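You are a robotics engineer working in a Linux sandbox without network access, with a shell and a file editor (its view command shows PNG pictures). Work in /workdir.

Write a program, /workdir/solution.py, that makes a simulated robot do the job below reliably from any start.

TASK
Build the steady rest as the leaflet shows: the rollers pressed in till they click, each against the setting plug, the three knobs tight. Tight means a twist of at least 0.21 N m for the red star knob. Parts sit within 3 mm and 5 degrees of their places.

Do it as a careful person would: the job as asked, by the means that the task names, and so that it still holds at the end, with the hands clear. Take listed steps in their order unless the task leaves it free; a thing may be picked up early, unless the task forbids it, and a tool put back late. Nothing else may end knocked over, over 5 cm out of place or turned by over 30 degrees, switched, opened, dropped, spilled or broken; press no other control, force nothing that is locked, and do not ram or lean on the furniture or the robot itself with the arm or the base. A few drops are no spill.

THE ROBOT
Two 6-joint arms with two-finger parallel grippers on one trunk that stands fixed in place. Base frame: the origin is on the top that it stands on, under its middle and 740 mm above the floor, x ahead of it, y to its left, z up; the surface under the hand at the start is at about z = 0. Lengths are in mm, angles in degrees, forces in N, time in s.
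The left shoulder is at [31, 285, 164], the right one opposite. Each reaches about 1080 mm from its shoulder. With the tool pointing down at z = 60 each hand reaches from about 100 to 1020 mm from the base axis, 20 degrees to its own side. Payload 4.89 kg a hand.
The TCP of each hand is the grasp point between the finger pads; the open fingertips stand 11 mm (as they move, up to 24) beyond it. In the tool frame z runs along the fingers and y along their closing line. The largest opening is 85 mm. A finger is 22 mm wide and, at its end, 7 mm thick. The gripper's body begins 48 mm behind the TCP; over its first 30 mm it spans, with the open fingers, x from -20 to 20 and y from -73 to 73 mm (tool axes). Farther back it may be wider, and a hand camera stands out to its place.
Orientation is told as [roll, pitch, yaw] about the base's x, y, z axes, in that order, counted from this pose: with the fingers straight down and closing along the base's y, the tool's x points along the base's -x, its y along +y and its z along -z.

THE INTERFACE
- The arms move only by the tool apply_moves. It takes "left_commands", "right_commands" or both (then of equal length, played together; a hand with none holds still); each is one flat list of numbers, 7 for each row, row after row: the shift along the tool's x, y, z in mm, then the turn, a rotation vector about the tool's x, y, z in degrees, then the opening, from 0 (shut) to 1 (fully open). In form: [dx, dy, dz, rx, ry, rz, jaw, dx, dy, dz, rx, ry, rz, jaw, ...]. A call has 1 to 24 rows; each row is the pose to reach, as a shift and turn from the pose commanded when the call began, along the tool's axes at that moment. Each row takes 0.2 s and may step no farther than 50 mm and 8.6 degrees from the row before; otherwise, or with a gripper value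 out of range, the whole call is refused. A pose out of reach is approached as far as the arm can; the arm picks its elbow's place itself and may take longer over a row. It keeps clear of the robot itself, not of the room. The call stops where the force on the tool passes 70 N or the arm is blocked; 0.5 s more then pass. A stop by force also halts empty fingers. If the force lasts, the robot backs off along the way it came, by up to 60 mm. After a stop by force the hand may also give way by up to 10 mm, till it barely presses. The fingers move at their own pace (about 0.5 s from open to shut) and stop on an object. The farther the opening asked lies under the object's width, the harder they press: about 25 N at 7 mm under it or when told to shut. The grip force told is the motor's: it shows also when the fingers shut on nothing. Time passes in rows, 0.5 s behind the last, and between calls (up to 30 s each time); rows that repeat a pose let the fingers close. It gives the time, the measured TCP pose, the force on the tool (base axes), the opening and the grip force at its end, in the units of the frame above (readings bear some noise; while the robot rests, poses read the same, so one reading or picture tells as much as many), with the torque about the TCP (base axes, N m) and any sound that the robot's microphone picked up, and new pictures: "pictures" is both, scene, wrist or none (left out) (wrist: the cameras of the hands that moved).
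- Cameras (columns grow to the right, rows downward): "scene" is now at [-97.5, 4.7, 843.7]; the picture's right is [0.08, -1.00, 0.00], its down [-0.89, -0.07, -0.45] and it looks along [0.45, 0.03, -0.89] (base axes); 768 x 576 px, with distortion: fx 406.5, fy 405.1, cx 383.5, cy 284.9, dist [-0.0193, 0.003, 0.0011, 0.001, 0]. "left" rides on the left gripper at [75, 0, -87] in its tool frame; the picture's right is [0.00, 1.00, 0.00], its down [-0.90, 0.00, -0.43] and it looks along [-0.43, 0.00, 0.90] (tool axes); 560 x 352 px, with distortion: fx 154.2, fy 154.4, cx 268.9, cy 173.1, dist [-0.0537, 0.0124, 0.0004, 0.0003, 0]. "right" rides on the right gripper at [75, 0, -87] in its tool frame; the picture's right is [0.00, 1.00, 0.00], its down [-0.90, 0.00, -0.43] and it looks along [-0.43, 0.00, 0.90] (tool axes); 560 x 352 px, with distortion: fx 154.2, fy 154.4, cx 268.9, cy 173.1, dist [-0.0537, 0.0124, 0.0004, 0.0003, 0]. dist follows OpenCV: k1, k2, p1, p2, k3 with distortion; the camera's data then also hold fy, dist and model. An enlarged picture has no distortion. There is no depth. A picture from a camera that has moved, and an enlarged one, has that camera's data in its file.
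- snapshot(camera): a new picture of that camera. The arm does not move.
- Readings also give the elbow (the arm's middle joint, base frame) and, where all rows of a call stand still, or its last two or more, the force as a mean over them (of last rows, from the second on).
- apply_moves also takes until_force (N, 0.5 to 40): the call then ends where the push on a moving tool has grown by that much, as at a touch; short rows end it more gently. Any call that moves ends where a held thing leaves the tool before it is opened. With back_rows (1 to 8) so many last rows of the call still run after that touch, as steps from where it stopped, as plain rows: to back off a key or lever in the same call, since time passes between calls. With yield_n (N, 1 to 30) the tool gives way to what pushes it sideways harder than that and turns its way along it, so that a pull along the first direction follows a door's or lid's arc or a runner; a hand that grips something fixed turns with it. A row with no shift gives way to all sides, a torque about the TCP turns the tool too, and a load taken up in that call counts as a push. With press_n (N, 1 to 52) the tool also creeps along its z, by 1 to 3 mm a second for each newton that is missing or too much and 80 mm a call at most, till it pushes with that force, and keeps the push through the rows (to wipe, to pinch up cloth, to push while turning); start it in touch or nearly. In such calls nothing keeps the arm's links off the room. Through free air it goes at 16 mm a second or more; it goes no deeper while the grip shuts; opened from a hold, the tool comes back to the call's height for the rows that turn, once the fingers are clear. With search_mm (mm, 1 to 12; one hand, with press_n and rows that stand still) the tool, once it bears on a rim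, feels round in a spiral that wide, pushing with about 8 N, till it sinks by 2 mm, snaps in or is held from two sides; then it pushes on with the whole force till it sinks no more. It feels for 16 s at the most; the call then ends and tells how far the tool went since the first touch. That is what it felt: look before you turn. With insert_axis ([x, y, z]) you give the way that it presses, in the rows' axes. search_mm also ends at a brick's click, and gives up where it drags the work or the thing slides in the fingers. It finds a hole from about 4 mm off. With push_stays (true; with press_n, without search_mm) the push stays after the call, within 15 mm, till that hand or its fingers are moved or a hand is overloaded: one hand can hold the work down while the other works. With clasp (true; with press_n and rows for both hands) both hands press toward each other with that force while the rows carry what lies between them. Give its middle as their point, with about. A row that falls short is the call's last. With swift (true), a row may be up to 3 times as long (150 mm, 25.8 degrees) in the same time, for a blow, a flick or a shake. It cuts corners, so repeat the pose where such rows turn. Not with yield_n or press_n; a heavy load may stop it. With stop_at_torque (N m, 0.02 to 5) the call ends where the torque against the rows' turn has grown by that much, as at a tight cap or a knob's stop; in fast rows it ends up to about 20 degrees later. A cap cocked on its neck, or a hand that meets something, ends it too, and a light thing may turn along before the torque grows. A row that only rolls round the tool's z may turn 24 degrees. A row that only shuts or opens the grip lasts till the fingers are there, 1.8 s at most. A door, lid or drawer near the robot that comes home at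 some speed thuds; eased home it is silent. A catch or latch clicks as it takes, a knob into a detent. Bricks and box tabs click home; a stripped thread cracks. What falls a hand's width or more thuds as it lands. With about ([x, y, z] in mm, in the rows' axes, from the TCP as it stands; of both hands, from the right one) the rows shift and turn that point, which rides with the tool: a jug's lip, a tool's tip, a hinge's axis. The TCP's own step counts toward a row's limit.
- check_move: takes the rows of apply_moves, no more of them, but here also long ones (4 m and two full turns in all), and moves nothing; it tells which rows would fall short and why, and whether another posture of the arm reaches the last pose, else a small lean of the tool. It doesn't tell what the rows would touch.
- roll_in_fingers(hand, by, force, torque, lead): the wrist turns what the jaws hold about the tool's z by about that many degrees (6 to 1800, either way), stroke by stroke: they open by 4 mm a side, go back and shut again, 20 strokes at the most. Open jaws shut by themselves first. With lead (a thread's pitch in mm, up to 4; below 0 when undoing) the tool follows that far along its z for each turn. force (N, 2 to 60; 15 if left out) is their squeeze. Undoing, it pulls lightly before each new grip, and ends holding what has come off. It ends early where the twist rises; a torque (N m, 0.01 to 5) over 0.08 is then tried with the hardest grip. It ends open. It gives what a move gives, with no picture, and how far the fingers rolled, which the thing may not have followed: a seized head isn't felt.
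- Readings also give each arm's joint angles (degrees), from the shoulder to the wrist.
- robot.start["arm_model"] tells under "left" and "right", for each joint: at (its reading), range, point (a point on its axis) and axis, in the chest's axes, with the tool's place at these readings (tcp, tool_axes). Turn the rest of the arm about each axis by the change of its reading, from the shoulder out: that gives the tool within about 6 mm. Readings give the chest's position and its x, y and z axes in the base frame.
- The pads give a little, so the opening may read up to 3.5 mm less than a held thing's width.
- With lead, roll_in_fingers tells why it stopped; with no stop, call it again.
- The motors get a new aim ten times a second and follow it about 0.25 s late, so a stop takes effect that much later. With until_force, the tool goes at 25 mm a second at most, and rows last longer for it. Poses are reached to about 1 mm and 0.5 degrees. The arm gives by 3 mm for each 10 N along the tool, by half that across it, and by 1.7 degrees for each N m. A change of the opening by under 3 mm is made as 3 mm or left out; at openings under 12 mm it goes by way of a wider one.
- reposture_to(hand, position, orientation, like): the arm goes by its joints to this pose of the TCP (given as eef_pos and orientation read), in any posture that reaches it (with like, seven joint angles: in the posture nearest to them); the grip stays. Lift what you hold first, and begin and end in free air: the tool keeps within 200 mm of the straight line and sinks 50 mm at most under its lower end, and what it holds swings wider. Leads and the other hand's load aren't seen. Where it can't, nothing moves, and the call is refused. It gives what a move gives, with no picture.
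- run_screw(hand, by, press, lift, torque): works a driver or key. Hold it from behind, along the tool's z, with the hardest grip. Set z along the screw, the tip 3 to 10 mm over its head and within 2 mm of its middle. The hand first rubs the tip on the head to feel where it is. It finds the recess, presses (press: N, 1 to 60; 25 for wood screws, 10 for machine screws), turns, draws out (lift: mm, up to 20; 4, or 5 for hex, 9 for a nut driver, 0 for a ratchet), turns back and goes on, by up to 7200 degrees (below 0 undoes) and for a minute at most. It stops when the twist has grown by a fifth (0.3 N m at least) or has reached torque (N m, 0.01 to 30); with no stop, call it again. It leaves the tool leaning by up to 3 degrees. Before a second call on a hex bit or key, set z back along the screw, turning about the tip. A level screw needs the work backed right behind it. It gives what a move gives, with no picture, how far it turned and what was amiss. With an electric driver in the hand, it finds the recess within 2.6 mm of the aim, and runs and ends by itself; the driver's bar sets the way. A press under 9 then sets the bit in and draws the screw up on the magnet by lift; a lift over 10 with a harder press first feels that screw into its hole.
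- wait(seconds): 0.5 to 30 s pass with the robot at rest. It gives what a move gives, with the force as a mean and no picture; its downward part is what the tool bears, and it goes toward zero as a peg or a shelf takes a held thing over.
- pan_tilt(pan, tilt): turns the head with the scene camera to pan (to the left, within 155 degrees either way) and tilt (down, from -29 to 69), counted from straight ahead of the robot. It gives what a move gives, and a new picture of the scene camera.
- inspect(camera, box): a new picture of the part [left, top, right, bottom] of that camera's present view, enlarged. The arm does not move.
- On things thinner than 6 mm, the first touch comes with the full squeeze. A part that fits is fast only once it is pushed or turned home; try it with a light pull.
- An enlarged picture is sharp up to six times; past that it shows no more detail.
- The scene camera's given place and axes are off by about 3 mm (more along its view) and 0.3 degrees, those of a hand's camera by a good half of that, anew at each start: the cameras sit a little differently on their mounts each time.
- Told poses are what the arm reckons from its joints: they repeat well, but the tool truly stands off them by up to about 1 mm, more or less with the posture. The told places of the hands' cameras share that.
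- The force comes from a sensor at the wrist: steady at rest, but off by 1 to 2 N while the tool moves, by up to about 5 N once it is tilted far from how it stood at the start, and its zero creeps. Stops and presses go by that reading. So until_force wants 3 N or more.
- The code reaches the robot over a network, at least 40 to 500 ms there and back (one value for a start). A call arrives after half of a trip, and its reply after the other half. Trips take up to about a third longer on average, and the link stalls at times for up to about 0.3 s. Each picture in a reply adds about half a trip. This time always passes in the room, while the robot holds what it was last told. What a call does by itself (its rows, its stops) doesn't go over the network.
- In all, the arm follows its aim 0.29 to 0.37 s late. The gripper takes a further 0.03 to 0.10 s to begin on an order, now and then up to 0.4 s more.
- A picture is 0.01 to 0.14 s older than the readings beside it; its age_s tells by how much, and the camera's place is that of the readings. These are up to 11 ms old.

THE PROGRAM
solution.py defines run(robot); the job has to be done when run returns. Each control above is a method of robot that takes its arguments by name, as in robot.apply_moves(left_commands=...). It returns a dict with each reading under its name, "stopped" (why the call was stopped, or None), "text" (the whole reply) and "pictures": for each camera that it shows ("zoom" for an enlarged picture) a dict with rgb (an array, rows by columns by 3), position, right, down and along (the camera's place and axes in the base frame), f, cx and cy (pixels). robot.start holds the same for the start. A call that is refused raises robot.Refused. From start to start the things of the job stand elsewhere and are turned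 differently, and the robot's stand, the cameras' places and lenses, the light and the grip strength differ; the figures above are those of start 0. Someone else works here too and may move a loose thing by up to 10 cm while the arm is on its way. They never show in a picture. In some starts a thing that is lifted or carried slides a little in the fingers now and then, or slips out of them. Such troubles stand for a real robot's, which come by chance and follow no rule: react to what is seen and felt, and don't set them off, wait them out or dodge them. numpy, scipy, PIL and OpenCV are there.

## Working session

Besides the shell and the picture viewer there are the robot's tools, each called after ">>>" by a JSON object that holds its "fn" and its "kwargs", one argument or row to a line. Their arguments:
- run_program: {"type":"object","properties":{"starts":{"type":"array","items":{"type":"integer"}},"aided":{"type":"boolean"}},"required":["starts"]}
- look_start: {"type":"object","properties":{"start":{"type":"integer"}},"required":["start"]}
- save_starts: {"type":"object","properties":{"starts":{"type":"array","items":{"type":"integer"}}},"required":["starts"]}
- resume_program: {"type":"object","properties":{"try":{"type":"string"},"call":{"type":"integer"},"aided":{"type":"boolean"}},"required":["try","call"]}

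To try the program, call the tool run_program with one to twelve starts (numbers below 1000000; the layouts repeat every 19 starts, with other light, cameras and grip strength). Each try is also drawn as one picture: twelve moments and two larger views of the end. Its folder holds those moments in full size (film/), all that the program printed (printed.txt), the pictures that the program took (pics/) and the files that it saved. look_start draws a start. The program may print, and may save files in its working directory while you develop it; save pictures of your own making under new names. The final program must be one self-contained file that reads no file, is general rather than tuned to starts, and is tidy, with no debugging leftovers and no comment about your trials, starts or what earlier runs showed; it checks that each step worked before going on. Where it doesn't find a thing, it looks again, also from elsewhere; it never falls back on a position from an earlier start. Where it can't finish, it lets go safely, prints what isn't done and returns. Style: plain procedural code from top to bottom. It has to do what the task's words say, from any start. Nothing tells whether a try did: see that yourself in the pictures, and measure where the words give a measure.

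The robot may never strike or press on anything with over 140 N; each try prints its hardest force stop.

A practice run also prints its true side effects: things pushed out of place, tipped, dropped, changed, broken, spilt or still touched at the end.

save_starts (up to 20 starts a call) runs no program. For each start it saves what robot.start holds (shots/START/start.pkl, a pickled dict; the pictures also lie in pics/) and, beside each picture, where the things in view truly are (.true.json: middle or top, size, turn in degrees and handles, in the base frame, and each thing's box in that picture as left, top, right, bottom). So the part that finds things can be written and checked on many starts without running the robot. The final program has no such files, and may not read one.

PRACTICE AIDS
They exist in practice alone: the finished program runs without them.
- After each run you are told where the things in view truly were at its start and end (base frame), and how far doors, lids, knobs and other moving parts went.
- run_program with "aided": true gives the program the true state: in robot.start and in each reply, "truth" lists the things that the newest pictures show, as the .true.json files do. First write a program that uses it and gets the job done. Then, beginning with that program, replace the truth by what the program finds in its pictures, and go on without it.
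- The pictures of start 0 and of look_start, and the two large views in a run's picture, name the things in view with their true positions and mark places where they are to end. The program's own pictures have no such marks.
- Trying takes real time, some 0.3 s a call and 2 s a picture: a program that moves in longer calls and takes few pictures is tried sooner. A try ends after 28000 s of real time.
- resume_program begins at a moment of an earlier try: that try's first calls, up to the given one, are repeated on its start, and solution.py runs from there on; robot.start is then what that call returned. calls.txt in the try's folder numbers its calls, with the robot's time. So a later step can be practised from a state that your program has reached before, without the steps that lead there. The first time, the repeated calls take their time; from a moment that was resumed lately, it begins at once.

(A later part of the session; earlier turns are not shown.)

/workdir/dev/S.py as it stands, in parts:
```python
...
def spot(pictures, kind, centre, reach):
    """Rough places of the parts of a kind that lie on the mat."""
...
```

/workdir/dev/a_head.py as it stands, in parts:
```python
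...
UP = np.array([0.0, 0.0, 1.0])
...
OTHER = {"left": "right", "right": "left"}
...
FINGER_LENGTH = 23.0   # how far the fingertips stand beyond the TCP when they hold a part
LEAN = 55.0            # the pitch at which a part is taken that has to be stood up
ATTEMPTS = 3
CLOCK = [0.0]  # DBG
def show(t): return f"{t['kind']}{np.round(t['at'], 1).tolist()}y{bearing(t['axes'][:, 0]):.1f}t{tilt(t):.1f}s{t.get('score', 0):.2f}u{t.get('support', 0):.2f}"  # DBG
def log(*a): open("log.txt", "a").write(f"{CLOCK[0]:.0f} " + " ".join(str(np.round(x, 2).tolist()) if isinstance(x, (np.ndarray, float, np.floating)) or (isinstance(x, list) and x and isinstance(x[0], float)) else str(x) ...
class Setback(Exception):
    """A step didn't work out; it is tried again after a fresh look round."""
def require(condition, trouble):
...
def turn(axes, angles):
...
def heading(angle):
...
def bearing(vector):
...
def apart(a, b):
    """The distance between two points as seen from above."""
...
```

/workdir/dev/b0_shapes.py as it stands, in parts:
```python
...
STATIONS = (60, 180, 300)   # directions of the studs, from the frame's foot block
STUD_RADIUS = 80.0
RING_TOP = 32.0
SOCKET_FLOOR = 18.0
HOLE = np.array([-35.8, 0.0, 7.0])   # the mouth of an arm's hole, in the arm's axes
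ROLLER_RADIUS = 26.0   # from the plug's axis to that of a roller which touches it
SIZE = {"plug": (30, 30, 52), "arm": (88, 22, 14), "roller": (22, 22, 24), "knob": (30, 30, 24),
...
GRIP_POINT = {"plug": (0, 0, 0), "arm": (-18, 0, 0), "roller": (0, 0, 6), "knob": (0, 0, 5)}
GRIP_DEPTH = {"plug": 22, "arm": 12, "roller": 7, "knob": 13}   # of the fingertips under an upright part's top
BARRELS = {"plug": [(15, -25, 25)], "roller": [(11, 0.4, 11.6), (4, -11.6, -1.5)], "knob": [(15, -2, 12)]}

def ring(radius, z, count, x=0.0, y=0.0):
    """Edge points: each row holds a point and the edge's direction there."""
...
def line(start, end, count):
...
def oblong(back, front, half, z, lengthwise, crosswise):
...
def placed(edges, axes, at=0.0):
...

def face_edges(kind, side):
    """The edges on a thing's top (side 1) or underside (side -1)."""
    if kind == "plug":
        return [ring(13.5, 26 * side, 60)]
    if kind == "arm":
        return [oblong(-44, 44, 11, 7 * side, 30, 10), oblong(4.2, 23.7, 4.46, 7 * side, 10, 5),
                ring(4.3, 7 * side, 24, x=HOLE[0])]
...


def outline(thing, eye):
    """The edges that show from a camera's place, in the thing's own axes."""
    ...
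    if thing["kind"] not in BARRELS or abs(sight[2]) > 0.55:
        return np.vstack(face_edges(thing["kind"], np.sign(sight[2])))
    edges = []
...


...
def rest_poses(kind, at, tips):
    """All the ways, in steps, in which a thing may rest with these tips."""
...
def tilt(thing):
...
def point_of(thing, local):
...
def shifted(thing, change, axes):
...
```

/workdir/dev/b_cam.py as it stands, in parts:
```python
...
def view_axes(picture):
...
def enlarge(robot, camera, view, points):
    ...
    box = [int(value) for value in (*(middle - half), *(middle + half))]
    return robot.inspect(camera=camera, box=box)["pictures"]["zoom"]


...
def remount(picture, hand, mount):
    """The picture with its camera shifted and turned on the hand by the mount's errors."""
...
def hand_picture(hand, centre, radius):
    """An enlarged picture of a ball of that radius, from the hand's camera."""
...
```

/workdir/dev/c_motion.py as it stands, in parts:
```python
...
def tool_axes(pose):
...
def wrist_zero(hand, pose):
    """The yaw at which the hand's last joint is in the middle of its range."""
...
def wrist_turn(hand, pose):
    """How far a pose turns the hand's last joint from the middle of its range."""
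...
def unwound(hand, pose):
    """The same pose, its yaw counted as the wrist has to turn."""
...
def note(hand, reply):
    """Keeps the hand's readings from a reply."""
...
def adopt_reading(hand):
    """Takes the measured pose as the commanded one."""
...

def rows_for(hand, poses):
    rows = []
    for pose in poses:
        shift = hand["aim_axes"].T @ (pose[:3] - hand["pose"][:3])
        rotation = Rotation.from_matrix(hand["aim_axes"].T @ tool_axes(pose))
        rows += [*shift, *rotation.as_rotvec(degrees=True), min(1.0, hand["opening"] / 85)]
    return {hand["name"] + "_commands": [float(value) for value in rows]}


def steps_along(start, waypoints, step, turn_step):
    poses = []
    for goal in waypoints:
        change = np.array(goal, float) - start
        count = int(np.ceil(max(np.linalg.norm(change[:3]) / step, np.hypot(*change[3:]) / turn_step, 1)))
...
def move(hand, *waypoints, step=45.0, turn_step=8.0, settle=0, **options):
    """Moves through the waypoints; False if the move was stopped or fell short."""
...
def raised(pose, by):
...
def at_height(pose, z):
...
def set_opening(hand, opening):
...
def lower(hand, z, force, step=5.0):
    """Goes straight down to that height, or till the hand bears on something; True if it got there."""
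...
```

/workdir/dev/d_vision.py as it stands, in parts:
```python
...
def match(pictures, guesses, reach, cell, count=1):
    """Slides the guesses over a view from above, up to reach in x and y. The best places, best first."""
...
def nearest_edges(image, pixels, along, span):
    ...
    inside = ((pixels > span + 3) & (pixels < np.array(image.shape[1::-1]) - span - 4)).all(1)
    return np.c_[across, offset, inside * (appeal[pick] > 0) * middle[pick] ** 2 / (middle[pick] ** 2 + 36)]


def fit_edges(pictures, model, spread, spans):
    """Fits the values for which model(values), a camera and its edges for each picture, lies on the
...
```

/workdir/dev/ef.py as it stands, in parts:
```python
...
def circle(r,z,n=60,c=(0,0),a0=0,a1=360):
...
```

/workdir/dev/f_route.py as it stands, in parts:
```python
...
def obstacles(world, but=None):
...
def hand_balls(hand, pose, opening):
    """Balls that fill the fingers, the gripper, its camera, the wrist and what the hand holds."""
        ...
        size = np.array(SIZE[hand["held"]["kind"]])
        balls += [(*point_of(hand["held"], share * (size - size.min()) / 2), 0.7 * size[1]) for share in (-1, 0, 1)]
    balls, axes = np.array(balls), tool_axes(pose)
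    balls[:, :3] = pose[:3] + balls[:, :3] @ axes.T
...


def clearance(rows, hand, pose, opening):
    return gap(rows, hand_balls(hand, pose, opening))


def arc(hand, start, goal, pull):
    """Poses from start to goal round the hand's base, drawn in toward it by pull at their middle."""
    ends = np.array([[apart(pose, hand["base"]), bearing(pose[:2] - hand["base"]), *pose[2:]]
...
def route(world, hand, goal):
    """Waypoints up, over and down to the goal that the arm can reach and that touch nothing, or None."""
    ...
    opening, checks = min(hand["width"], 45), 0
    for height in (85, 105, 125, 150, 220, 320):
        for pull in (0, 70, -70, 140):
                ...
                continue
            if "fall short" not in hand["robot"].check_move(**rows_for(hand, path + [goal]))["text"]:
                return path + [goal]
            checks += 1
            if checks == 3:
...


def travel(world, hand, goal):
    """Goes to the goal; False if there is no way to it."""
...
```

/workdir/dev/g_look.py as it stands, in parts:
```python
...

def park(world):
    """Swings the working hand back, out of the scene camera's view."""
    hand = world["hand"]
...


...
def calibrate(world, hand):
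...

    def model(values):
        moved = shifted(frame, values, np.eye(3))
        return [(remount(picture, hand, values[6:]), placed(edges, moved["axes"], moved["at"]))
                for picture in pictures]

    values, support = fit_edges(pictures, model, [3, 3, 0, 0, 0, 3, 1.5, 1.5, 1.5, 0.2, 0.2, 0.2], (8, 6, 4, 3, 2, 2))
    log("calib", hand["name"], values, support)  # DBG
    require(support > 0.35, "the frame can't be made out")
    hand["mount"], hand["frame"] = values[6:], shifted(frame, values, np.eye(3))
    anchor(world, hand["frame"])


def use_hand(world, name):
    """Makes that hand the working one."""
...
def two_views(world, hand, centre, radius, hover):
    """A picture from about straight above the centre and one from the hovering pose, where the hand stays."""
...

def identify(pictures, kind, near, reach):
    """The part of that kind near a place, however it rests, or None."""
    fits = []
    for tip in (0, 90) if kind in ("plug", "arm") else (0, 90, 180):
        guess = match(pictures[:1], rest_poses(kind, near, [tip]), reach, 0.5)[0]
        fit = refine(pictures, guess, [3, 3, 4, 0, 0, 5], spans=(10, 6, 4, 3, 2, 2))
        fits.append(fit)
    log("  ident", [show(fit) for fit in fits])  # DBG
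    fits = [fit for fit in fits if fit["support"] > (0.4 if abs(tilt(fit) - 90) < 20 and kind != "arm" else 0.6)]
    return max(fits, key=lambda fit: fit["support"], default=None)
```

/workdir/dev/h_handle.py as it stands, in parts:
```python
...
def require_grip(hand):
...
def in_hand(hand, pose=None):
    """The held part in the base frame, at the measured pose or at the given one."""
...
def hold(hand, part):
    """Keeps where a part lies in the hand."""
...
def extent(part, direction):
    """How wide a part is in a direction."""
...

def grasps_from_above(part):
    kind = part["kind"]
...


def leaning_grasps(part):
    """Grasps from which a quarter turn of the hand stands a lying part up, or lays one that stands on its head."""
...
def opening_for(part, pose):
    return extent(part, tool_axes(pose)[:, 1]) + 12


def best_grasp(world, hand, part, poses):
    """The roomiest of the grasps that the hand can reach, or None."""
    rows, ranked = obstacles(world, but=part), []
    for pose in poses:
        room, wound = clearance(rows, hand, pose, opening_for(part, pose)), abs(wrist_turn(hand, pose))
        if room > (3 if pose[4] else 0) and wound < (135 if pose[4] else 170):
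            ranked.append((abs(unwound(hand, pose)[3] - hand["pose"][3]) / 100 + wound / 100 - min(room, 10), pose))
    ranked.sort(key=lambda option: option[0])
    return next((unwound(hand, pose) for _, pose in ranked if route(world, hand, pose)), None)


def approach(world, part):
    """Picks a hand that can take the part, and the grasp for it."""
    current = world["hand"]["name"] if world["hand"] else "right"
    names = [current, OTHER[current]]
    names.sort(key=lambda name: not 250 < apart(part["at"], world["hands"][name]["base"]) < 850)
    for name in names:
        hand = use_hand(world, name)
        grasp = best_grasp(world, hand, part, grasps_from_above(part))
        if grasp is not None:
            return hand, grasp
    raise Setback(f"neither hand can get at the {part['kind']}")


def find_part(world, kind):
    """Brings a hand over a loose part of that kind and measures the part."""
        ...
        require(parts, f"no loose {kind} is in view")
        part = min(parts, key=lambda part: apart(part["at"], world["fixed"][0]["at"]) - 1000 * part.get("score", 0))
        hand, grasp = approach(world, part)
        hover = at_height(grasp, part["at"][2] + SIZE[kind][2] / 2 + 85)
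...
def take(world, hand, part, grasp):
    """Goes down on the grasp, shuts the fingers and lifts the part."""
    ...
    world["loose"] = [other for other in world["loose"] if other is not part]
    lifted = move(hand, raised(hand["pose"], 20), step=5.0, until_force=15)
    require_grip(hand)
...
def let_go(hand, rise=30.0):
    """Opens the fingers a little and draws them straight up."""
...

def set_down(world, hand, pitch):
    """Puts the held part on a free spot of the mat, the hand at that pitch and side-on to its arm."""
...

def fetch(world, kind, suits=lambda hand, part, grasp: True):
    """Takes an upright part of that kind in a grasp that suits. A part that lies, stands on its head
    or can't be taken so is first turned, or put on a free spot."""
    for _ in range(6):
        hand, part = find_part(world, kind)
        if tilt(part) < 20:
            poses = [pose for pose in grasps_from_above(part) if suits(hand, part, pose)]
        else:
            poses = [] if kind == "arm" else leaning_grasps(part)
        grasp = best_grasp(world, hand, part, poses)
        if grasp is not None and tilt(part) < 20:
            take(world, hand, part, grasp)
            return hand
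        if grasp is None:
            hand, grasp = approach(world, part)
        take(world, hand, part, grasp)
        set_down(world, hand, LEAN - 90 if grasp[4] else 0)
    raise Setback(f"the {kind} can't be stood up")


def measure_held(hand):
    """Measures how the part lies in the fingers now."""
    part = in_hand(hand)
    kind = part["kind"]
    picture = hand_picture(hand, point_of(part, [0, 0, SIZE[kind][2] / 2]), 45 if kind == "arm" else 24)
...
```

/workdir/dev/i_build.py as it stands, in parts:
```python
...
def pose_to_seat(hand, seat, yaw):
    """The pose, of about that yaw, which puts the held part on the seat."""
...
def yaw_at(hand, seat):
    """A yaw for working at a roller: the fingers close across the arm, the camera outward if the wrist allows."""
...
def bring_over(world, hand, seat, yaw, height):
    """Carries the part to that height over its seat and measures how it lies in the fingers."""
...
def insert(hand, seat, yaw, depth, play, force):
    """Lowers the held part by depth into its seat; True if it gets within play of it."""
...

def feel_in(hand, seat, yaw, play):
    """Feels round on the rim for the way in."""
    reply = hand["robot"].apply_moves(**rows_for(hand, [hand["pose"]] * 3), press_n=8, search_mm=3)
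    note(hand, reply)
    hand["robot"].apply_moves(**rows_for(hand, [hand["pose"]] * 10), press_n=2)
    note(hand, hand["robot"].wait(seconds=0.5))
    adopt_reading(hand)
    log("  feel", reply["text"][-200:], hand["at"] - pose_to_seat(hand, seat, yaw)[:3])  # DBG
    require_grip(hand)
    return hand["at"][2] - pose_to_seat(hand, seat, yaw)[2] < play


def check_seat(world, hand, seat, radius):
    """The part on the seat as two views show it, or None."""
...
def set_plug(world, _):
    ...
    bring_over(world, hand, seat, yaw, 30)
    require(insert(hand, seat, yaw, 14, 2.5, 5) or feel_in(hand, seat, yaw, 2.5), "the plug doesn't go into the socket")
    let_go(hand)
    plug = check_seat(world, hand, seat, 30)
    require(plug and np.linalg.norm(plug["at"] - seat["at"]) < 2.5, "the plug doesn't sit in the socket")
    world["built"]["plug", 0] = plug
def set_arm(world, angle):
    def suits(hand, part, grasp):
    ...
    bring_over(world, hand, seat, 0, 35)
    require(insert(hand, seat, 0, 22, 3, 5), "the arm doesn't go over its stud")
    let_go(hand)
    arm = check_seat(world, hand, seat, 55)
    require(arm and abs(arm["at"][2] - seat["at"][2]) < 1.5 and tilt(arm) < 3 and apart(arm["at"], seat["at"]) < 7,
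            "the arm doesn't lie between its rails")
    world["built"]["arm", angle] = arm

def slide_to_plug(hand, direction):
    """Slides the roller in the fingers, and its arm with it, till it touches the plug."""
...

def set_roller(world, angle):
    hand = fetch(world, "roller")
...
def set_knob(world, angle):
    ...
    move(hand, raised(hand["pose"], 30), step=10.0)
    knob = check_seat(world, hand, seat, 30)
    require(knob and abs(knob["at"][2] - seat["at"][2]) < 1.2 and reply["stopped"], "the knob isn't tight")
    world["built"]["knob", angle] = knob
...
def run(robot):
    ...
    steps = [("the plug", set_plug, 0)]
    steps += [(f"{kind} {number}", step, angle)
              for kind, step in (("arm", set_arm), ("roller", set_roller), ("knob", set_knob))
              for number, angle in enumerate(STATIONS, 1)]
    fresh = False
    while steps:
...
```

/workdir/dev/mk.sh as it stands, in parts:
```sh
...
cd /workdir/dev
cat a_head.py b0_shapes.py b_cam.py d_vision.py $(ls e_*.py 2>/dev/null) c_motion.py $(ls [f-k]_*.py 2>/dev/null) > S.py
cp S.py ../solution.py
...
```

```bash
cd /workdir/dev; cat > ed.py <<'EOF'
def sub(f,a,b,n=1):
    s=open(f).read()
    assert s.count(a)>=1,(f,a[:60])
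    assert n==0 or s.count(a)==n,(f,a[:60],s.count(a))
    open(f,'w').write(s.replace(a,b))
def fn(f,name,new):
    """replace top-level function name by text new ('' deletes)"""
    import re
    s=open(f).read()
    m=re.search(r'^def '+name+r'\(.*?(?=^def |^# -----|\Z)',s,re.S|re.M)
    assert m,(f,name)
    tail='\n\n' if m.end()<len(s) or s.endswith('\n\n\n') else ''
    t=new.strip('\n')+'\n'+tail if new.strip() else ''
    open(f,'w').write(s[:m.start()]+t+s[m.end():])
EOF
python - <<'EOF'
from ed import *
fn('b0_shapes.py','face_edges','''
def star(radius, z):
    return ring(radius * (1 + 0.12 * np.cos(np.arange(70) * np.pi / 7)), z, 70)


def near_side(edges, sight):
    """The part of a ring that faces the camera."""
    return edges[edges[:, 4] * sight[0] - edges[:, 3] * sight[1] > 0.15]


def face_edges(kind, sight):
    """The edges of a thing that is seen from above or from below."""
    side = np.sign(sight[2])
    if kind == "plug":
        return [ring(13.5, 26 * side, 60), ring(15, 24.5 * side, 60)]
    if kind == "arm":
        return [oblong(-44, 44, 11, 7 * side, 30, 10), oblong(4.2, 23.7, 4.46, 7 * side, 10, 5),
                ring(4.3, 7 * side, 24, x=HOLE[0])]
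    if kind == "roller" and side > 0:
        return [ring(10.2, 12, 48), ring(11, 11.2, 32), ring(5, 12.3, 32), near_side(ring(11, 0.8, 32), sight)]
    if kind == "roller":
        return [ring(10.2, 0, 32), ring(11, 0.8, 32), ring(6.5, -1, 24), ring(3.2, -12, 16), ring(4, -11.2, 16)]
    if kind == "knob" and side > 0:
        return [star(13.85, 12), star(15.17, 10.4), near_side(star(15.17, -2.6), sight)]
    if kind == "knob":
        return [star(15.17, -2.6)]
    if kind == "rack":
        return [placed(oblong(-73, 73, 19.5, 7.5, 40, 10), turn("z", 90))] + [
            ring(4.4, 7.5, 12, y=y) for y in (-49, 0, 49)]
    if kind == "leaflet":
        return [line((0, -210, 0), (0, 210, 0), 80)] + [line((0, y, 0), (50, y, 100), 20) for y in (-210, 210)]
    station = [ring(2.95, 21.1, 16, x=STUD_RADIUS)]
    station += [line((62, y, 6.7), (100, y, 6.7), 15) for y in (-17.8, -12.4, 12.4, 17.8)]
    return [ring(59.9, 0, 90), ring(102.4, 0, 150)[15:136], ring(43.2, 0, 60), ring(16.3, 0, 30)] + [
        placed(np.vstack(station), turn("z", angle)) for angle in STATIONS]
''')
sub('b0_shapes.py','face_edges(thing["kind"], np.sign(sight[2]))','face_edges(thing["kind"], sight)')
sub('b0_shapes.py','"knob": [(15, -2, 12)]','"knob": [(15, -3, 11)]')
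sub('d_vision.py','middle[pick] ** 2 + 36','middle[pick] ** 2 + 20')
fn('d_vision.py','refine','''
def steadied(pictures, values):
    """The pictures with their cameras shifted across the view, by two values each."""
    return [dict(picture, position=picture["position"] + shift @ view_axes(picture)[:2])
            for picture, shift in zip(pictures, values.reshape(-1, 2))]


def refine(pictures, thing, spread, axes=np.eye(3), spans=(10, 6, 4, 3, 2, 2)):
    """The thing as it fits the pictures best; spread tells how far it may shift along and turn about the axes.
    Views from different places are allowed to disagree by the noise in the arm's readings."""
    outlines = [outline(thing, picture["position"]) for picture in pictures]
    noise = 0.4 if any(apart(picture["position"], pictures[0]["position"]) > 5 for picture in pictures) else 0.0

    def model(values):
        moved = shifted(thing, values, axes)
        return [(picture, placed(edges, moved["axes"], moved["at"]))
                for picture, edges in zip(steadied(pictures, values[6:]), outlines)]

    values, support = fit_edges(pictures, model, spread + [noise] * 2 * len(pictures), spans)
    return dict(shifted(thing, values, axes), support=support)
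''')
sub('b_cam.py','''    return robot.inspect(camera=camera, box=box)["pictures"]["zoom"]''','''    CLOCK[1] += 1  # DBG
    return dict(robot.inspect(camera=camera, box=box)["pictures"]["zoom"], id=CLOCK[1] - 1)  # DBG
    return robot.inspect(camera=camera, box=box)["pictures"]["zoom"]''')
sub('a_head.py','CLOCK = [0.0]  # DBG','''CLOCK = [0.0, 0]  # DBG
def rec(tag, pictures, **k): __import__("pickle").dump(dict(k, tag=tag, clock=CLOCK[0], pictures=[{a: b for a, b in p.items() if a != "rgb"} for p in pictures]), open("rec.pkl", "ab"))  # DBG''')
sub('a_head.py','ATTEMPTS = 3','ATTEMPTS = 7           # for each step')
fn('c_motion.py','rows_for','''
def rows_for(hand, poses):
    """The poses as rows for the robot; the turns are counted on past half a circle."""
    rows, before = [], np.zeros(3)
    for pose in poses:
        shift = hand["aim_axes"].T @ (pose[:3] - hand["pose"][:3])
        rotation = Rotation.from_matrix(hand["aim_axes"].T @ tool_axes(pose)).as_rotvec(degrees=True)
        if np.linalg.norm(rotation - before) > 180:
            rotation *= 1 - 360 / np.linalg.norm(rotation)
        rows += [*shift, *rotation, min(1.0, hand["opening"] / 85)]
        before = rotation
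    return {hand["name"] + "_commands": [float(value) for value in rows]}
''')
sub('f_route.py','''0.7 * size[1]) for share in (-1, 0, 1)]''','''0.7 * size[1])
                  for share in np.linspace(-1, 1, 5)]''')
fn('f_route.py','clearance','''
def clearance(rows, hand, pose, opening):
    """How far the hand stays from the blocks; its wrist has to stay well above the bench, too."""
    balls = hand_balls(hand, pose, opening)
    return min(gap(rows, balls), balls[-3:, 2].min() - 110)
''')
sub('f_route.py','for height in (85, 105, 125, 150, 220, 320):','for height in (50, 65, 80, 100, 120, 150, 220, 320):')
sub('f_route.py','''            if "fall short" not in hand["robot"].check_move(**rows_for(hand, path + [goal]))["text"]:
                return path + [goal]
''','''            verdict = hand["robot"].check_move(**rows_for(hand, path + [goal]))["text"]
            if "fall short" not in verdict:
                return path + [goal]
            log("  no route", start, goal, len(path), verdict[:160])  # DBG
''')
sub('g_look.py','''        return [(remount(picture, hand, values[6:]), placed(edges, moved["axes"], moved["at"]))
                for picture in pictures]

    values, support = fit_edges(pictures, model, [3, 3, 0, 0, 0, 3, 1.5, 1.5, 1.5, 0.2, 0.2, 0.2], (8, 6, 4, 3, 2, 2))
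''','''        return [(remount(picture, hand, values[6:12]), placed(edges, moved["axes"], moved["at"]))
                for picture in steadied(pictures, values[12:])]

    spread = [3, 3, 0, 0, 0, 3] + [2, 2, 3, 0.2, 0.2, 0.2] + [0.4] * 2 * len(pictures)
    values, support = fit_edges(pictures, model, spread, (8, 6, 4, 3, 2, 2))
''')
sub('g_look.py','hand["mount"], hand["frame"] = values[6:],','hand["mount"], hand["frame"] = values[6:12],')
fn('g_look.py','identify','''
def identify(pictures, kind, near, reach):
    """The part of that kind near a place on the mat, however it rests, or None."""
    rec("identify", pictures, kind=kind, near=near, reach=reach)  # DBG
    fits = []
    for tip in (0, 90) if kind in ("plug", "arm") else (0, 90, 180):
        guess = match(pictures[:1], rest_poses(kind, near, [tip]), reach, 0.5)[0]
        floors = (0, RACK_FLOOR) if kind == "roller" and tip == 0 else (0,)
        fits += [refine(pictures, dict(guess, at=guess["at"] + floor * UP), [3, 3, 0, 0, 0, 5]) for floor in floors]
    log("  ident", [show(fit) for fit in fits])  # DBG
    best = max(fits, key=lambda fit: fit["support"])
    lies = kind != "arm" and abs(tilt(best) - 90) < 20
    return best if best["support"] > (0.38 if lies else 0.65 if kind == "arm" else 0.5) else None
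''')
sub('b0_shapes.py','SOCKET_FLOOR = 18.0\n','SOCKET_FLOOR = 18.0\nRACK_FLOOR = 4.0\n')

fn('h_handle.py','grasps_from_above','''
def grasps_from_above(part, anyhow=False):
    """Grasps with the fingers straight down. With anyhow, also those that only serve to shift the part."""
    kind, height = part["kind"], extent(part, UP)
    tips = part["at"][2] + height / 2 - (GRIP_DEPTH[kind] if tilt(part) < 20 else min(height - 2, 25))
    point = point_of(part, GRIP_POINT[kind])
    if kind == "arm":
        along = bearing(part["axes"][:, 0])
        points = [point_of(part, [x, 0, 0]) for x in (0, -15, 15, -30, 30)] if anyhow else [point]
        options = [(point, along + angle) for point in points for angle in (0, 180)]
    elif abs(tilt(part) - 90) < 20:
        along = bearing(part["axes"][:, 2])
        options = [(part["at"] if angle % 180 else point, along + angle) for angle in (0, 90, 180, 270)]
    else:
        options = [(point, yaw) for yaw in range(0, 360, 15)]
    return [np.array([*point[:2], tips + FINGER_LENGTH, yaw, 0]) for point, yaw in options]
''')
sub('h_handle.py','tool_axes(pose)[:, 1]) + 12','tool_axes(pose)[:, 1]) + 10')
fn('h_handle.py','best_grasp','''
def best_grasp(world, hand, part, poses):
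    """The best of the grasps that the hand can reach: roomy, near the part's middle, with little turning. Or None."""
    rows, ranked = obstacles(world, but=part), []
    for pose in poses:
        room, wound = clearance(rows, hand, pose, opening_for(part, pose)), abs(wrist_turn(hand, pose))
        if room > (3 if pose[4] else -1) and wound < (135 if pose[4] else 170):
            turning = abs(unwound(hand, pose)[3] - hand["pose"][3]) + wound
            ranked.append((turning / 100 + apart(pose, part["at"]) / 5 - min(room, 10), pose))
    ranked.sort(key=lambda option: option[0])
    return next((unwound(hand, pose) for _, pose in ranked[::max(1, len(ranked) // 8)] if route(world, hand, pose)), None)
''')
fn('h_handle.py','approach','''
def approach(world, part):
    """Picks a hand that can get at the part, and a grasp for it."""
    current = world["hand"]["name"] if world["hand"] else "right"
    names = [current, OTHER[current]]
    names.sort(key=lambda name: not 250 < apart(part["at"], world["hands"][name]["base"]) < 850)
    for name in names:
        hand = use_hand(world, name)
        grasp = best_grasp(world, hand, part, grasps_from_above(part, anyhow=True))
        if grasp is not None:
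            return hand, grasp
    raise Setback(f"neither hand can get at the {part['kind']}")
''')
sub('h_handle.py','''key=lambda part: apart(part["at"], world["fixed"][0]["at"]) - 1000 * part.get("score", 0))''','''key=lambda part: apart(part["at"], world["fixed"][0]["at"])
                   - (1000 * part.get("score", 0) if kind == "plug" else 0))''')
fn('h_handle.py','set_down','''
def set_down(world, hand, pitch, next_grasps=None):
    """Puts the held part on a free spot of the mat, the hand at that pitch, so that one of next_grasps can follow."""
    rows, spots = obstacles(world), []
    for x in range(170, 480, 25):
        for y in range(-400, 401, 25):
            room = gap(rows, np.array([[x, y, 0, SIZE[hand["held"]["kind"]][0] / 2]]))
            if room > 25 and 340 < apart((x, y), hand["base"]) < 760:
                spots.append((apart((x, y), hand["at"]) / 6 - min(room, 60), x, y))
    for _, x, y in sorted(spots)[:60:2]:
        zero = wrist_zero(hand, np.array([x, y, 0, 0, 0]))
        for yaw in sorted(zero + np.arange(-120, 121, 30), key=lambda yaw: abs(yaw - hand["pose"][3])):
            pose = np.array([x, y, 0, yaw, pitch])
            pose[:3] += [x, y, extent(in_hand(hand, pose), UP) / 2] - in_hand(hand, pose)["at"]
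            part = in_hand(hand, pose)
            if clearance(rows, hand, pose, 45) < 12:
                continue
            if next_grasps and best_grasp(world, hand, part, next_grasps(hand, part)) is None:
                continue
            if travel(world, hand, raised(pose, 15)):
                lower(hand, pose[2] + 5, 3, step=2.5)
                lower(hand, pose[2] - 10, 3, step=0.7)
                require_grip(hand)
                log("  set down", pose, hand["at"], hand["force"])  # DBG
                world["loose"].append(in_hand(hand))
                let_go(hand, 40)
                return
    raise Setback("there is no free spot on the mat")
''')
fn('h_handle.py','fetch','''
def fetch(world, kind, suits=lambda hand, part, grasp: True):
    """Takes an upright part of that kind in a grasp that suits. A part that lies, stands on its head
    or can't be taken so is first turned, or put on a free spot."""
    def useful_grasps(hand, part):
        if tilt(part) < 20:
            return [pose for pose in grasps_from_above(part) if suits(hand, part, pose)]
        return [] if kind == "arm" else leaning_grasps(part)

    for _ in range(6):
        hand, part = find_part(world, kind)
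        grasp = best_grasp(world, hand, part, useful_grasps(hand, part))
        ready = grasp is not None and tilt(part) < 20
        if grasp is None:
            hand, grasp = approach(world, part)
        take(world, hand, part, grasp)
        if ready:
            return hand
        set_down(world, hand, LEAN - 90 if grasp[4] else 0, useful_grasps)
    raise Setback(f"the {kind} can't be stood up")
''')
fn('h_handle.py','measure_held','''
def fit_held(picture, part, axes):
    """Where the picture shows a held part. Unless it has clearly slid, it keeps its height and lean."""
    rec("held", [picture], part=part, axes=axes)  # DBG
    arm = part["axes"] @ GRIP_POINT[part["kind"]]
    guesses = [shifted(part, np.array([0, 0, 0, 0, lean, 0]), axes) for lean in (0, -8, 8, -16, 16)]
    guesses = [dict(guess, at=guess["at"] + arm - guess["axes"] @ GRIP_POINT[part["kind"]]) for guess in guesses]
    kept = refine([picture], part, [2, 1, 0, 0, 0, 1], axes)
    slid = [refine([picture], guess, [3, 1, 3, 0, 6, 1], axes) for guess in (kept, match([picture], guesses, 12, 0.3)[0])]
    best = max(slid, key=lambda fit: fit["support"])
    change = lambda f: (axes.T @ (f["at"] - part["at"]), np.degrees(Rotation.from_matrix(f["axes"] @ part["axes"].T).as_rotvec() @ axes[:, 1]), f["support"])  # DBG
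    log("  held", part["kind"], *change(kept), "|", *change(best))  # DBG
    return best if best["support"] > kept["support"] + 0.06 else kept


def measure_held(hand):
    """Measures how the part lies in the fingers now."""
    part = in_hand(hand)
    kind = part["kind"]
    picture = hand_picture(hand, point_of(part, [0, 0, SIZE[kind][2] / 2 - 5]), 45 if kind == "arm" else 28)
    part = fit_held(picture, part, hand["axes"])
    require(part["support"] > 0.4 and tilt(part) < 25, f"the {kind} has shifted in the fingers")
    hold(hand, part)
''')
sub('h_handle.py','''    lifted = move(hand, raised(hand["pose"], 20), step=5.0, until_force=15)''','''    lifted = move(hand, raised(hand["pose"], 15), step=5.0, until_force=15)''')

sub('i_build.py','''    measure_held(hand)
''','''    measure_held(hand)
    if seat["kind"] != "roller":
        hand["held"]["at"][1] = 0.0
''')
fn('i_build.py','feel_in','''
def feel_in(hand, seat, yaw, play):
    """Feels round on the rim for the way in; True if the part gets within play of its seat."""
    robot = hand["robot"]
    note(hand, robot.apply_moves(**rows_for(hand, [hand["pose"]] * 3), press_n=6, search_mm=3))
    note(hand, robot.apply_moves(**rows_for(hand, [hand["pose"]] * 6), press_n=1))
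    adopt_reading(hand)
    log("  feel", hand["at"] - pose_to_seat(hand, seat, yaw)[:3], hand["force"])  # DBG
    require_grip(hand)
    return hand["at"][2] - pose_to_seat(hand, seat, yaw)[2] < play
''')
fn('i_build.py','check_seat','''
def fit_seated(pictures, seat):
    """The part on or by its seat as the pictures show it, and how far it stands above the seat; or None."""
    rec("seat", pictures, seat=seat)  # DBG
    guesses = [seat]
    if seat["kind"] == "knob":
        guesses = [dict(pose, at=seat["at"]) for pose in rest_poses("knob", seat["at"], [0])]
    level = refine(pictures, match(pictures[:1], guesses, 10, 0.5)[0], [3, 3, 0, 0, 0, 3])
    free = refine(pictures, level, [3, 3, 4, 3, 3, 3])
    log("  seat", show(level), level["at"] - seat["at"], "| dz", free["at"][2] - seat["at"][2], "tilt", tilt(free), "u", free["support"])  # DBG
    if free["support"] > 0.45 and abs(free["at"][2] - seat["at"][2]) < 2.5 and tilt(free) < 4:
        return level
    return None


def check_seat(world, hand, seat):
    """The part on the seat as two views show it, or None."""
    hover = np.array([*seat["at"][:2], seat["at"][2] + SIZE[seat["kind"]][2] / 2 + 80, hand["pose"][3], 0])
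    return fit_seated(two_views(world, hand, seat["at"], 55 if seat["kind"] == "arm" else 35, hover), seat)
''')
sub('i_build.py','''insert(hand, seat, yaw, 14, 2.5, 5)''','''insert(hand, seat, yaw, 14, 2.5, 8)''')
sub('i_build.py','''check_seat(world, hand, seat, 30)
    require(plug and np.linalg.norm(plug["at"] - seat["at"]) < 2.5,''','''check_seat(world, hand, seat)
    require(plug and apart(plug["at"], seat["at"]) < 2.5,''')
sub('i_build.py','''insert(hand, seat, 0, 22, 3, 5), "the arm''','''insert(hand, seat, 0, 22, 3, 5) or feel_in(hand, seat, 0, 3), "the arm''')
sub('i_build.py','''check_seat(world, hand, seat, 55)
    require(arm and abs(arm["at"][2] - seat["at"][2]) < 1.5 and tilt(arm) < 3 and apart(arm["at"], seat["at"]) < 7,
            "the arm doesn't lie between its rails")''','''check_seat(world, hand, seat)
    require(arm and apart(arm["at"], seat["at"]) < 7, "the arm doesn't lie between its rails")''')
fn('i_build.py','slide_to_plug','')
fn('i_build.py','set_roller','''
def press_till_click(hand):
    """Presses down harder and harder till the roller clicks, and eases off again."""
    touch = hand["pose"]
    for depth in np.arange(3, 10, 1.5):
        if "snap" in hand["heard"] or touch[2] - hand["at"][2] > 3.5:
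            break
        move(hand, raised(touch, -depth), step=1.5, settle=1)
        log("  press", depth, hand["at"] - touch[:3], hand["force"], hand["heard"])  # DBG
    move(hand, at_height(touch, hand["at"][2]))
    return "snap" in hand["heard"]


def set_roller(world, angle):
    hand = fetch(world, "roller")
    arm = world["built"]["arm", angle]
    seat = dict(arm, kind="roller", at=point_of(arm, HOLE) + UP)
    yaw = yaw_at(hand, seat)
    bring_over(world, hand, seat, yaw, 36)
    picture = hand_picture(hand, point_of(arm, [-15, 0, 7]), 36)
    seen = refine([picture], match([picture], [arm], 8, 0.4)[0], [2, 2, 0, 0, 0, 2])
    log("  arm", show(seen), point_of(seen, HOLE) - point_of(arm, HOLE))  # DBG
    require(seen["support"] > 0.4, "the arm's hole can't be made out")
    seat["at"] = point_of(seen, HOLE) + UP
    hand["heard"] = ""
    require(insert(hand, seat, yaw, 11, 4.5, 6) or feel_in(hand, seat, yaw, 4.5), "the roller doesn't go into its hole")
    clicked = press_till_click(hand)
    let_go(hand)
    if not clicked:
        hand["opening"] = 0.0
        require(travel(world, hand, np.array([*seat["at"][:2], seat["at"][2] + 45, yaw, 0])), "the roller is out of reach")
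        lower(hand, seat["at"][2] + 30, 3, step=1.0)
        clicked = press_till_click(hand)
        hand["opening"] = 30.0
        move(hand, raised(hand["pose"], 30))
    roller = check_seat(world, hand, seat)
    require(roller and clicked, "the roller didn't click")
    world["built"]["roller", angle] = roller


def measure_gaps(world, hand):
    """How far each roller stands off the plug, as seen from straight above."""
    built = world["built"]
    plug = built["plug", 0]
    yaw = hand["pose"][3] - np.clip(wrist_turn(hand, hand["pose"]), -150, 150) + wrist_turn(hand, hand["pose"])
    zero = wrist_zero(hand, np.array([*plug["at"], 0, 0]))
    poses = [np.array([*(plug["at"] + 75 * heading(yaw))[:2], 135, yaw, 0]) for yaw in zero + np.array([90, -90, 0, 140])]
    require(any(travel(world, hand, pose) for pose in sorted(poses, key=lambda pose: abs(pose[3] - hand["pose"][3]))), "there is no room to look")
    picture = hand_picture(hand, plug["at"] + 15 * UP, 48)
    rec("gaps", [picture], built=built)  # DBG
    for key in [("plug", 0)] + [("roller", angle) for angle in STATIONS]:
        part = refine([picture], match([picture], [built[key]], 9, 0.4)[0], [2, 2, 0, 0, 0, 0])
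        require(part["support"] > 0.4, f"the {key[0]} can't be made out")
        built[key] = part
    gaps = {angle: apart(built["roller", angle]["at"], built["plug", 0]["at"]) - ROLLER_RADIUS for angle in STATIONS}
    log("  gaps", np.array(list(gaps.values())), "plug", built["plug", 0]["at"] - hand["frame"]["at"], [built[k]["support"] for k in built if k[0] in ("plug", "roller")])  # DBG
    return gaps


def slide_to_plug(world, hand, angle, gap):
    """Takes a roller and slides it, with its arm, till it touches the plug."""
    roller = world["built"]["roller", angle]
    inward = -heading(bearing(hand["frame"]["axes"][:, 0]) + angle)
    yaw = yaw_at(hand, dict(roller, axes=turn("z", bearing(-inward))))
    grasp = np.array([*roller["at"][:2], grasps_from_above(roller)[0][2], yaw, 0])
    hand["opening"] = 32.0
    require(travel(world, hand, raised(grasp, 25)), "the roller is out of reach")
    require(move(hand, grasp, step=5.0, until_force=5), "the fingers came down on something by the roller")
    set_opening(hand, 0.0)
    before = hand["at"]  # DBG
    move(hand, slid(hand["pose"], (gap + 2) * inward), step=0.4, until_force=4)
    log("  slide", gap, (hand["at"] - before) @ inward, hand["force"], hand["stopped"] is not None)  # DBG
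    let_go(hand)


def close_gaps(world, _):
    hand = use_hand(world, world["hand"]["name"] if world["hand"] else "right")
    for _ in range(4):
        gaps = measure_gaps(world, hand)
        if max(gaps.values()) < TOUCHING:
            return
        for angle, gap in gaps.items():
            if gap >= TOUCHING:
                slide_to_plug(world, hand, angle, gap)
    raise Setback("a roller stands off the plug")
''')
sub('i_build.py','''    knob = check_seat(world, hand, seat, 30)
    require(knob and abs(knob["at"][2] - seat["at"][2]) < 1.2 and reply["stopped"], "the knob isn't tight")''','''    knob = check_seat(world, hand, seat)
    require(knob and reply["stopped"], "the knob isn't tight")''')
sub('i_build.py','''    steps += [(f"{kind} {number}", step, angle)
              for kind, step in (("arm", set_arm), ("roller", set_roller), ("knob", set_knob))
              for number, angle in enumerate(STATIONS, 1)]
''','''    steps += [(f"arm {number}", set_arm, angle) for number, angle in enumerate(STATIONS, 1)]
    steps += [(f"roller {number}", set_roller, angle) for number, angle in enumerate(STATIONS, 1)]
    steps += [("the rollers against the plug", close_gaps, 0)]
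    steps += [(f"knob {number}", set_knob, angle) for number, angle in enumerate(STATIONS, 1)]
''')
sub('i_build.py','''    park(world)
    print("Not''','''    if not steps: measure_gaps(world, world["hand"])  # DBG
    if world["hand"] and world["hand"]["held"]:
        set_down(world, world["hand"], 0)
    park(world)
    print("Not''')
sub('i_build.py','''    yaw = hand["pose"][3] - np.clip(wrist_turn(hand, hand["pose"]), -150, 150) + wrist_turn(hand, hand["pose"])
''','')
sub('b0_shapes.py','''SIZE =''','''TOUCHING = 0.25        # the widest gap that a picture can't tell from a touch
SIZE =''')
EOF
./mk.sh; python -c "import S"
```

```text
(no output)
```

>>> {"fn": "run_program", "kwargs": {
  "starts": [4,2,12,16,8,18]
}}

```text
start 4: the program ran to its end; ended at 1225 s after 466 calls; force stops 0; side effects: none; picture: runs/011_start4/film.png
truly, at the start (base frame, mm): setting plug middle [197.0, 23.0, 26.0], turned -4.0 degrees; slotted arm middle [148.0, 256.0, 7.0], turned -98.0 degrees; slotted arm middle [406.0, 391.0, 7.0], turned 18.0 degrees; slotted arm middle [370.0, 307.0, 7.0], turned -172.0 degrees; bronze roller middle [390.0, -51.0, 12.0], turned 179.0 degrees; red star knob middle [202.0, -51.0, 12.0], turned -138.0 degrees; bronze roller middle [357.0, -134.0, 12.0], turned -165.0 degrees; red star knob middle [292.0, -123.0, 12.0], turned -160.0 degrees; bronze roller middle [543.0, -128.0, 12.0], turned 98.0 degrees; red star knob middle [251.0, -197.0, 12.0], turned -28.0 degrees; leaflet middle [632.0, 124.0, 133.0], turned -87.0 degrees
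truly, at the end (base frame, mm): setting plug middle [360.0, 140.0, 44.0], turned -15.0 degrees; slotted arm middle [298.0, 140.0, 39.0], turned 180.0 degrees; slotted arm middle [391.0, 87.0, 39.0], turned -61.0 degrees; slotted arm middle [391.0, 193.0, 39.0], turned 60.0 degrees; bronze roller middle [373.0, 162.0, 47.0], turned 117.0 degrees; red star knob middle [400.0, 209.0, 58.0], turned -163.0 degrees; bronze roller middle [334.0, 140.0, 47.0], turned -59.0 degrees; red star knob middle [280.0, 140.0, 58.0], turned 0.0 degrees; bronze roller middle [373.0, 118.0, 47.0], turned -157.0 degrees; red star knob middle [400.0, 71.0, 58.0], turned 134.0 degrees
knob 2: the knob has shifted in the fingers
knob 3: the knob has shifted in the fingers
The steady rest is built.

start 2: the program ran to its end; ended at 300 s after 171 calls; force stops 0; side effects: none; picture: runs/011_start2/film.png
truly, at the start (base frame, mm): setting plug middle [75.0, -184.0, 26.0], turned -114.0 degrees; slotted arm middle [392.0, 195.0, 7.0], turned -100.0 degrees; slotted arm middle [229.0, -242.0, 7.0], turned -178.0 degrees; slotted arm middle [209.0, 302.0, 7.0], turned -154.0 degrees; bronze roller middle [291.0, -177.0, 12.0], turned 41.0 degrees; red star knob middle [166.0, -190.0, 12.0], turned -32.0 degrees; bronze roller middle [350.0, -275.0, 16.0], turned -90.0 degrees; red star knob middle [123.0, -271.0, 12.0], turned -86.0 degrees; bronze roller middle [311.0, -324.0, 11.0], turned -88.0 degrees; red star knob middle [259.0, -370.0, 12.0], turned 64.0 degrees; leaflet middle [536.0, -116.0, 133.0], turned -88.0 degrees; brass clamp collar middle [280.0, -710.0, 7.0], turned -90.0 degrees; centre cone middle [180.0, -710.0, 20.0], turned -90.0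 degrees; leaflet middle [549.0, -950.0, 133.0], turned -90.0 degrees
truly, at the end (base frame, mm): setting plug middle [260.0, -10.0, 44.0], turned -163.0 degrees; slotted arm middle [293.0, 47.0, 39.0], turned 60.0 degrees; slotted arm middle [263.0, -228.0, 11.0], turned 165.0 degrees; slotted arm middle [194.0, -10.0, 39.0], turned 179.0 degrees; bronze roller middle [291.0, -177.0, 12.0], turned 41.0 degrees; red star knob middle [166.0, -190.0, 12.0], turned -32.0 degrees; bronze roller middle [350.0, -275.0, 16.0], turned -90.0 degrees; red star knob middle [123.0, -271.0, 12.0], turned -86.0 degrees; bronze roller middle [311.0, -324.0, 11.0], turned -88.0 degrees; red star knob middle [259.0, -370.0, 12.0], turned 64.0 degrees
arm 1: the arm slipped out of the fingers
arm 3: no loose arm is in view
arm 3: no loose arm is in view
arm 3: no loose arm is in view
arm 3: no loose arm is in view
arm 3: no loose arm is in view
arm 3: no loose arm is in view
arm 3: no loose arm is in view
Not done: arm 3, roller 1, roller 2, roller 3, the rollers against the plug, knob 1, knob 2, knob 3

start 12: the program ran to its end; ended at 449 s after 207 calls; force stops 0; side effects: none; picture: runs/011_start12/film.png
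truly, at the start (base frame, mm): setting plug middle [323.0, -141.0, 26.0], turned -96.0 degrees; slotted arm middle [175.0, 143.0, 7.0], turned 159.0 degrees; slotted arm middle [465.0, 160.0, 7.0], turned -46.0 degrees; slotted arm middle [304.0, 159.0, 7.0], turned -152.0 degrees; bronze roller middle [444.0, -145.0, 12.0], turned 153.0 degrees; red star knob middle [375.0, -211.0, 12.0], turned -114.0 degrees; bronze roller middle [523.0, -196.0, 12.0], turned 81.0 degrees; red star knob middle [291.0, -228.0, 12.0], turned -11.0 degrees; bronze roller middle [450.0, -325.0, 16.0], turned -90.0 degrees; red star knob middle [354.0, -394.0, 12.0], turned -112.0 degrees; leaflet middle [658.0, 6.0, 133.0], turned -92.0 degrees
truly, at the end (base frame, mm): setting plug middle [360.0, -10.0, 44.0], turned -103.0 degrees; slotted arm middle [175.0, 143.0, 7.0], turned 159.0 degrees; slotted arm middle [477.0, 259.0, 7.0], turned -40.0 degrees; slotted arm middle [393.0, 47.0, 39.0], turned 60.0 degrees; bronze roller middle [444.0, -145.0, 12.0], turned 153.0 degrees; red star knob middle [375.0, -211.0, 12.0], turned -114.0 degrees; bronze roller middle [523.0, -196.0, 12.0], turned 81.0 degrees; red star knob middle [291.0, -228.0, 12.0], turned -11.0 degrees; bronze roller middle [450.0, -325.0, 16.0], turned -90.0 degrees; red star knob middle [354.0, -394.0, 12.0], turned -112.0 degrees
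arm 2: the fingers missed the arm
arm 2: neither hand can get at the arm
arm 2: neither hand can get at the arm
arm 2: neither hand can get at the arm
arm 2: neither hand can get at the arm
arm 2: neither hand can get at the arm
arm 2: neither hand can get at the arm
Not done: arm 2, arm 3, roller 1, roller 2, roller 3, the rollers against the plug, knob 1, knob 2, knob 3

start 16: the program ran to its end; ended at 901 s after 403 calls; force stops 0; side effects: none; picture: runs/011_start16/film.png
truly, at the start (base frame, mm): setting plug middle [67.0, -113.0, 26.0], turned -69.0 degrees; slotted arm middle [135.0, 153.0, 7.0], turned -123.0 degrees; slotted arm middle [31.0, 223.0, 7.0], turned 18.0 degrees; slotted arm middle [248.0, 211.0, 7.0], turned -50.0 degrees; bronze roller middle [400.0, -152.0, 12.0], turned 174.0 degrees; red star knob middle [164.0, -220.0, 12.0], turned 1.0 degrees; bronze roller middle [288.0, -196.0, 12.0], turned 0.0 degrees; red star knob middle [221.0, -292.0, 12.0], turned -104.0 degrees; bronze roller middle [309.0, -301.0, 12.0], turned 47.0 degrees; red star knob middle [81.0, -281.0, 12.0], turned -121.0 degrees; leaflet middle [559.0, -10.0, 133.0], turned -90.0 degrees; brass clamp collar middle [280.0, -710.0, 7.0], turned -90.0 degrees
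truly, at the end (base frame, mm): setting plug middle [260.0, -10.0, 44.0], turned -97.0 degrees; slotted arm middle [291.0, 44.0, 39.0], turned 59.0 degrees; slotted arm middle [291.0, -63.0, 39.0], turned -61.0 degrees; slotted arm middle [198.0, -10.0, 39.0], turned -179.0 degrees; bronze roller middle [234.0, -9.0, 47.0], turned 145.0 degrees; red star knob middle [300.0, 59.0, 58.0], turned -44.0 degrees; bronze roller middle [272.0, 13.0, 47.0], turned 59.0 degrees; red star knob middle [180.0, -10.0, 58.0], turned -118.0 degrees; bronze roller middle [273.0, -32.0, 47.0], turned 167.0 degrees; red star knob middle [300.0, -79.0, 58.0], turned -114.0 degrees
The steady rest is built.

start 8: the program ran to its end; ended at 1060 s after 481 calls; force stops 0; side effects: none; picture: runs/011_start8/film.png
truly, at the start (base frame, mm): setting plug middle [324.0, -215.0, 26.0], turned 68.0 degrees; slotted arm middle [233.0, 280.0, 7.0], turned 125.0 degrees; slotted arm middle [398.0, 253.0, 7.0], turned -94.0 degrees; slotted arm middle [186.0, 98.0, 7.0], turned -52.0 degrees; bronze roller middle [518.0, -176.0, 12.0], turned -86.0 degrees; red star knob middle [284.0, -114.0, 12.0], turned 73.0 degrees; bronze roller middle [450.0, -225.0, 16.0], turned -90.0 degrees; red star knob middle [382.0, -164.0, 12.0], turned 177.0 degrees; bronze roller middle [539.0, -241.0, 12.0], turned 147.0 degrees; red star knob middle [364.0, -320.0, 12.0], turned 89.0 degrees; leaflet middle [648.0, 64.0, 133.0], turned -95.0 degrees; brass clamp collar middle [380.0, -660.0, 7.0], turned -90.0 degrees
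truly, at the end (base frame, mm): setting plug middle [360.0, 40.0, 44.0], turned 97.0 degrees; slotted arm middle [391.0, -14.0, 39.0], turned -60.0 degrees; slotted arm middle [299.0, 40.0, 39.0], turned -179.0 degrees; slotted arm middle [391.0, 94.0, 39.0], turned 60.0 degrees; bronze roller middle [373.0, 18.0, 47.0], turned -27.0 degrees; red star knob middle [400.0, 109.0, 58.0], turned 65.0 degrees; bronze roller middle [373.0, 63.0, 47.0], turned 150.0 degrees; red star knob middle [280.0, 40.0, 58.0], turned 173.0 degrees; bronze roller middle [335.0, 41.0, 47.0], turned 148.0 degrees; red star knob middle [400.0, -29.0, 58.0], turned 114.0 degrees
the rollers against the plug: a roller stands off the plug
The steady rest is built.

start 18: the program ran to its end; ended at 1037 s after 466 calls; force stops 0; side effects: none; picture: runs/011_start18/film.png
truly, at the start (base frame, mm): setting plug middle [183.0, -141.0, 26.0], turned -23.0 degrees; slotted arm middle [80.0, 147.0, 7.0], turned -138.0 degrees; slotted arm middle [406.0, 257.0, 7.0], turned 111.0 degrees; slotted arm middle [366.0, 416.0, 7.0], turned -66.0 degrees; bronze roller middle [302.0, -17.0, 12.0], turned -92.0 degrees; red star knob middle [138.0, -26.0, 12.0], turned -90.0 degrees; bronze roller middle [271.0, -106.0, 12.0], turned 121.0 degrees; red star knob middle [94.0, 37.0, 12.0], turned 97.0 degrees; bronze roller middle [255.0, -176.0, 12.0], turned -46.0 degrees; red star knob middle [101.0, -154.0, 12.0], turned 55.0 degrees; leaflet middle [559.0, 140.0, 133.0], turned -90.0 degrees
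truly, at the end (base frame, mm): setting plug middle [260.0, 140.0, 44.0], turned -11.0 degrees; slotted arm middle [291.0, 194.0, 39.0], turned 59.0 degrees; slotted arm middle [291.0, 87.0, 39.0], turned -60.0 degrees; slotted arm middle [198.0, 140.0, 39.0], turned -180.0 degrees; bronze roller middle [272.0, 163.0, 47.0], turned 148.0 degrees; red star knob middle [300.0, 209.0, 58.0], turned -44.0 degrees; bronze roller middle [234.0, 140.0, 47.0], turned -119.0 degrees; red star knob middle [180.0, 140.0, 58.0], turned 90.0 degrees; bronze roller middle [273.0, 118.0, 47.0], turned 73.0 degrees; red star knob middle [300.0, 71.0, 58.0], turned 47.0 degrees
knob 1: the fingers missed the knob
The steady rest is built.
```

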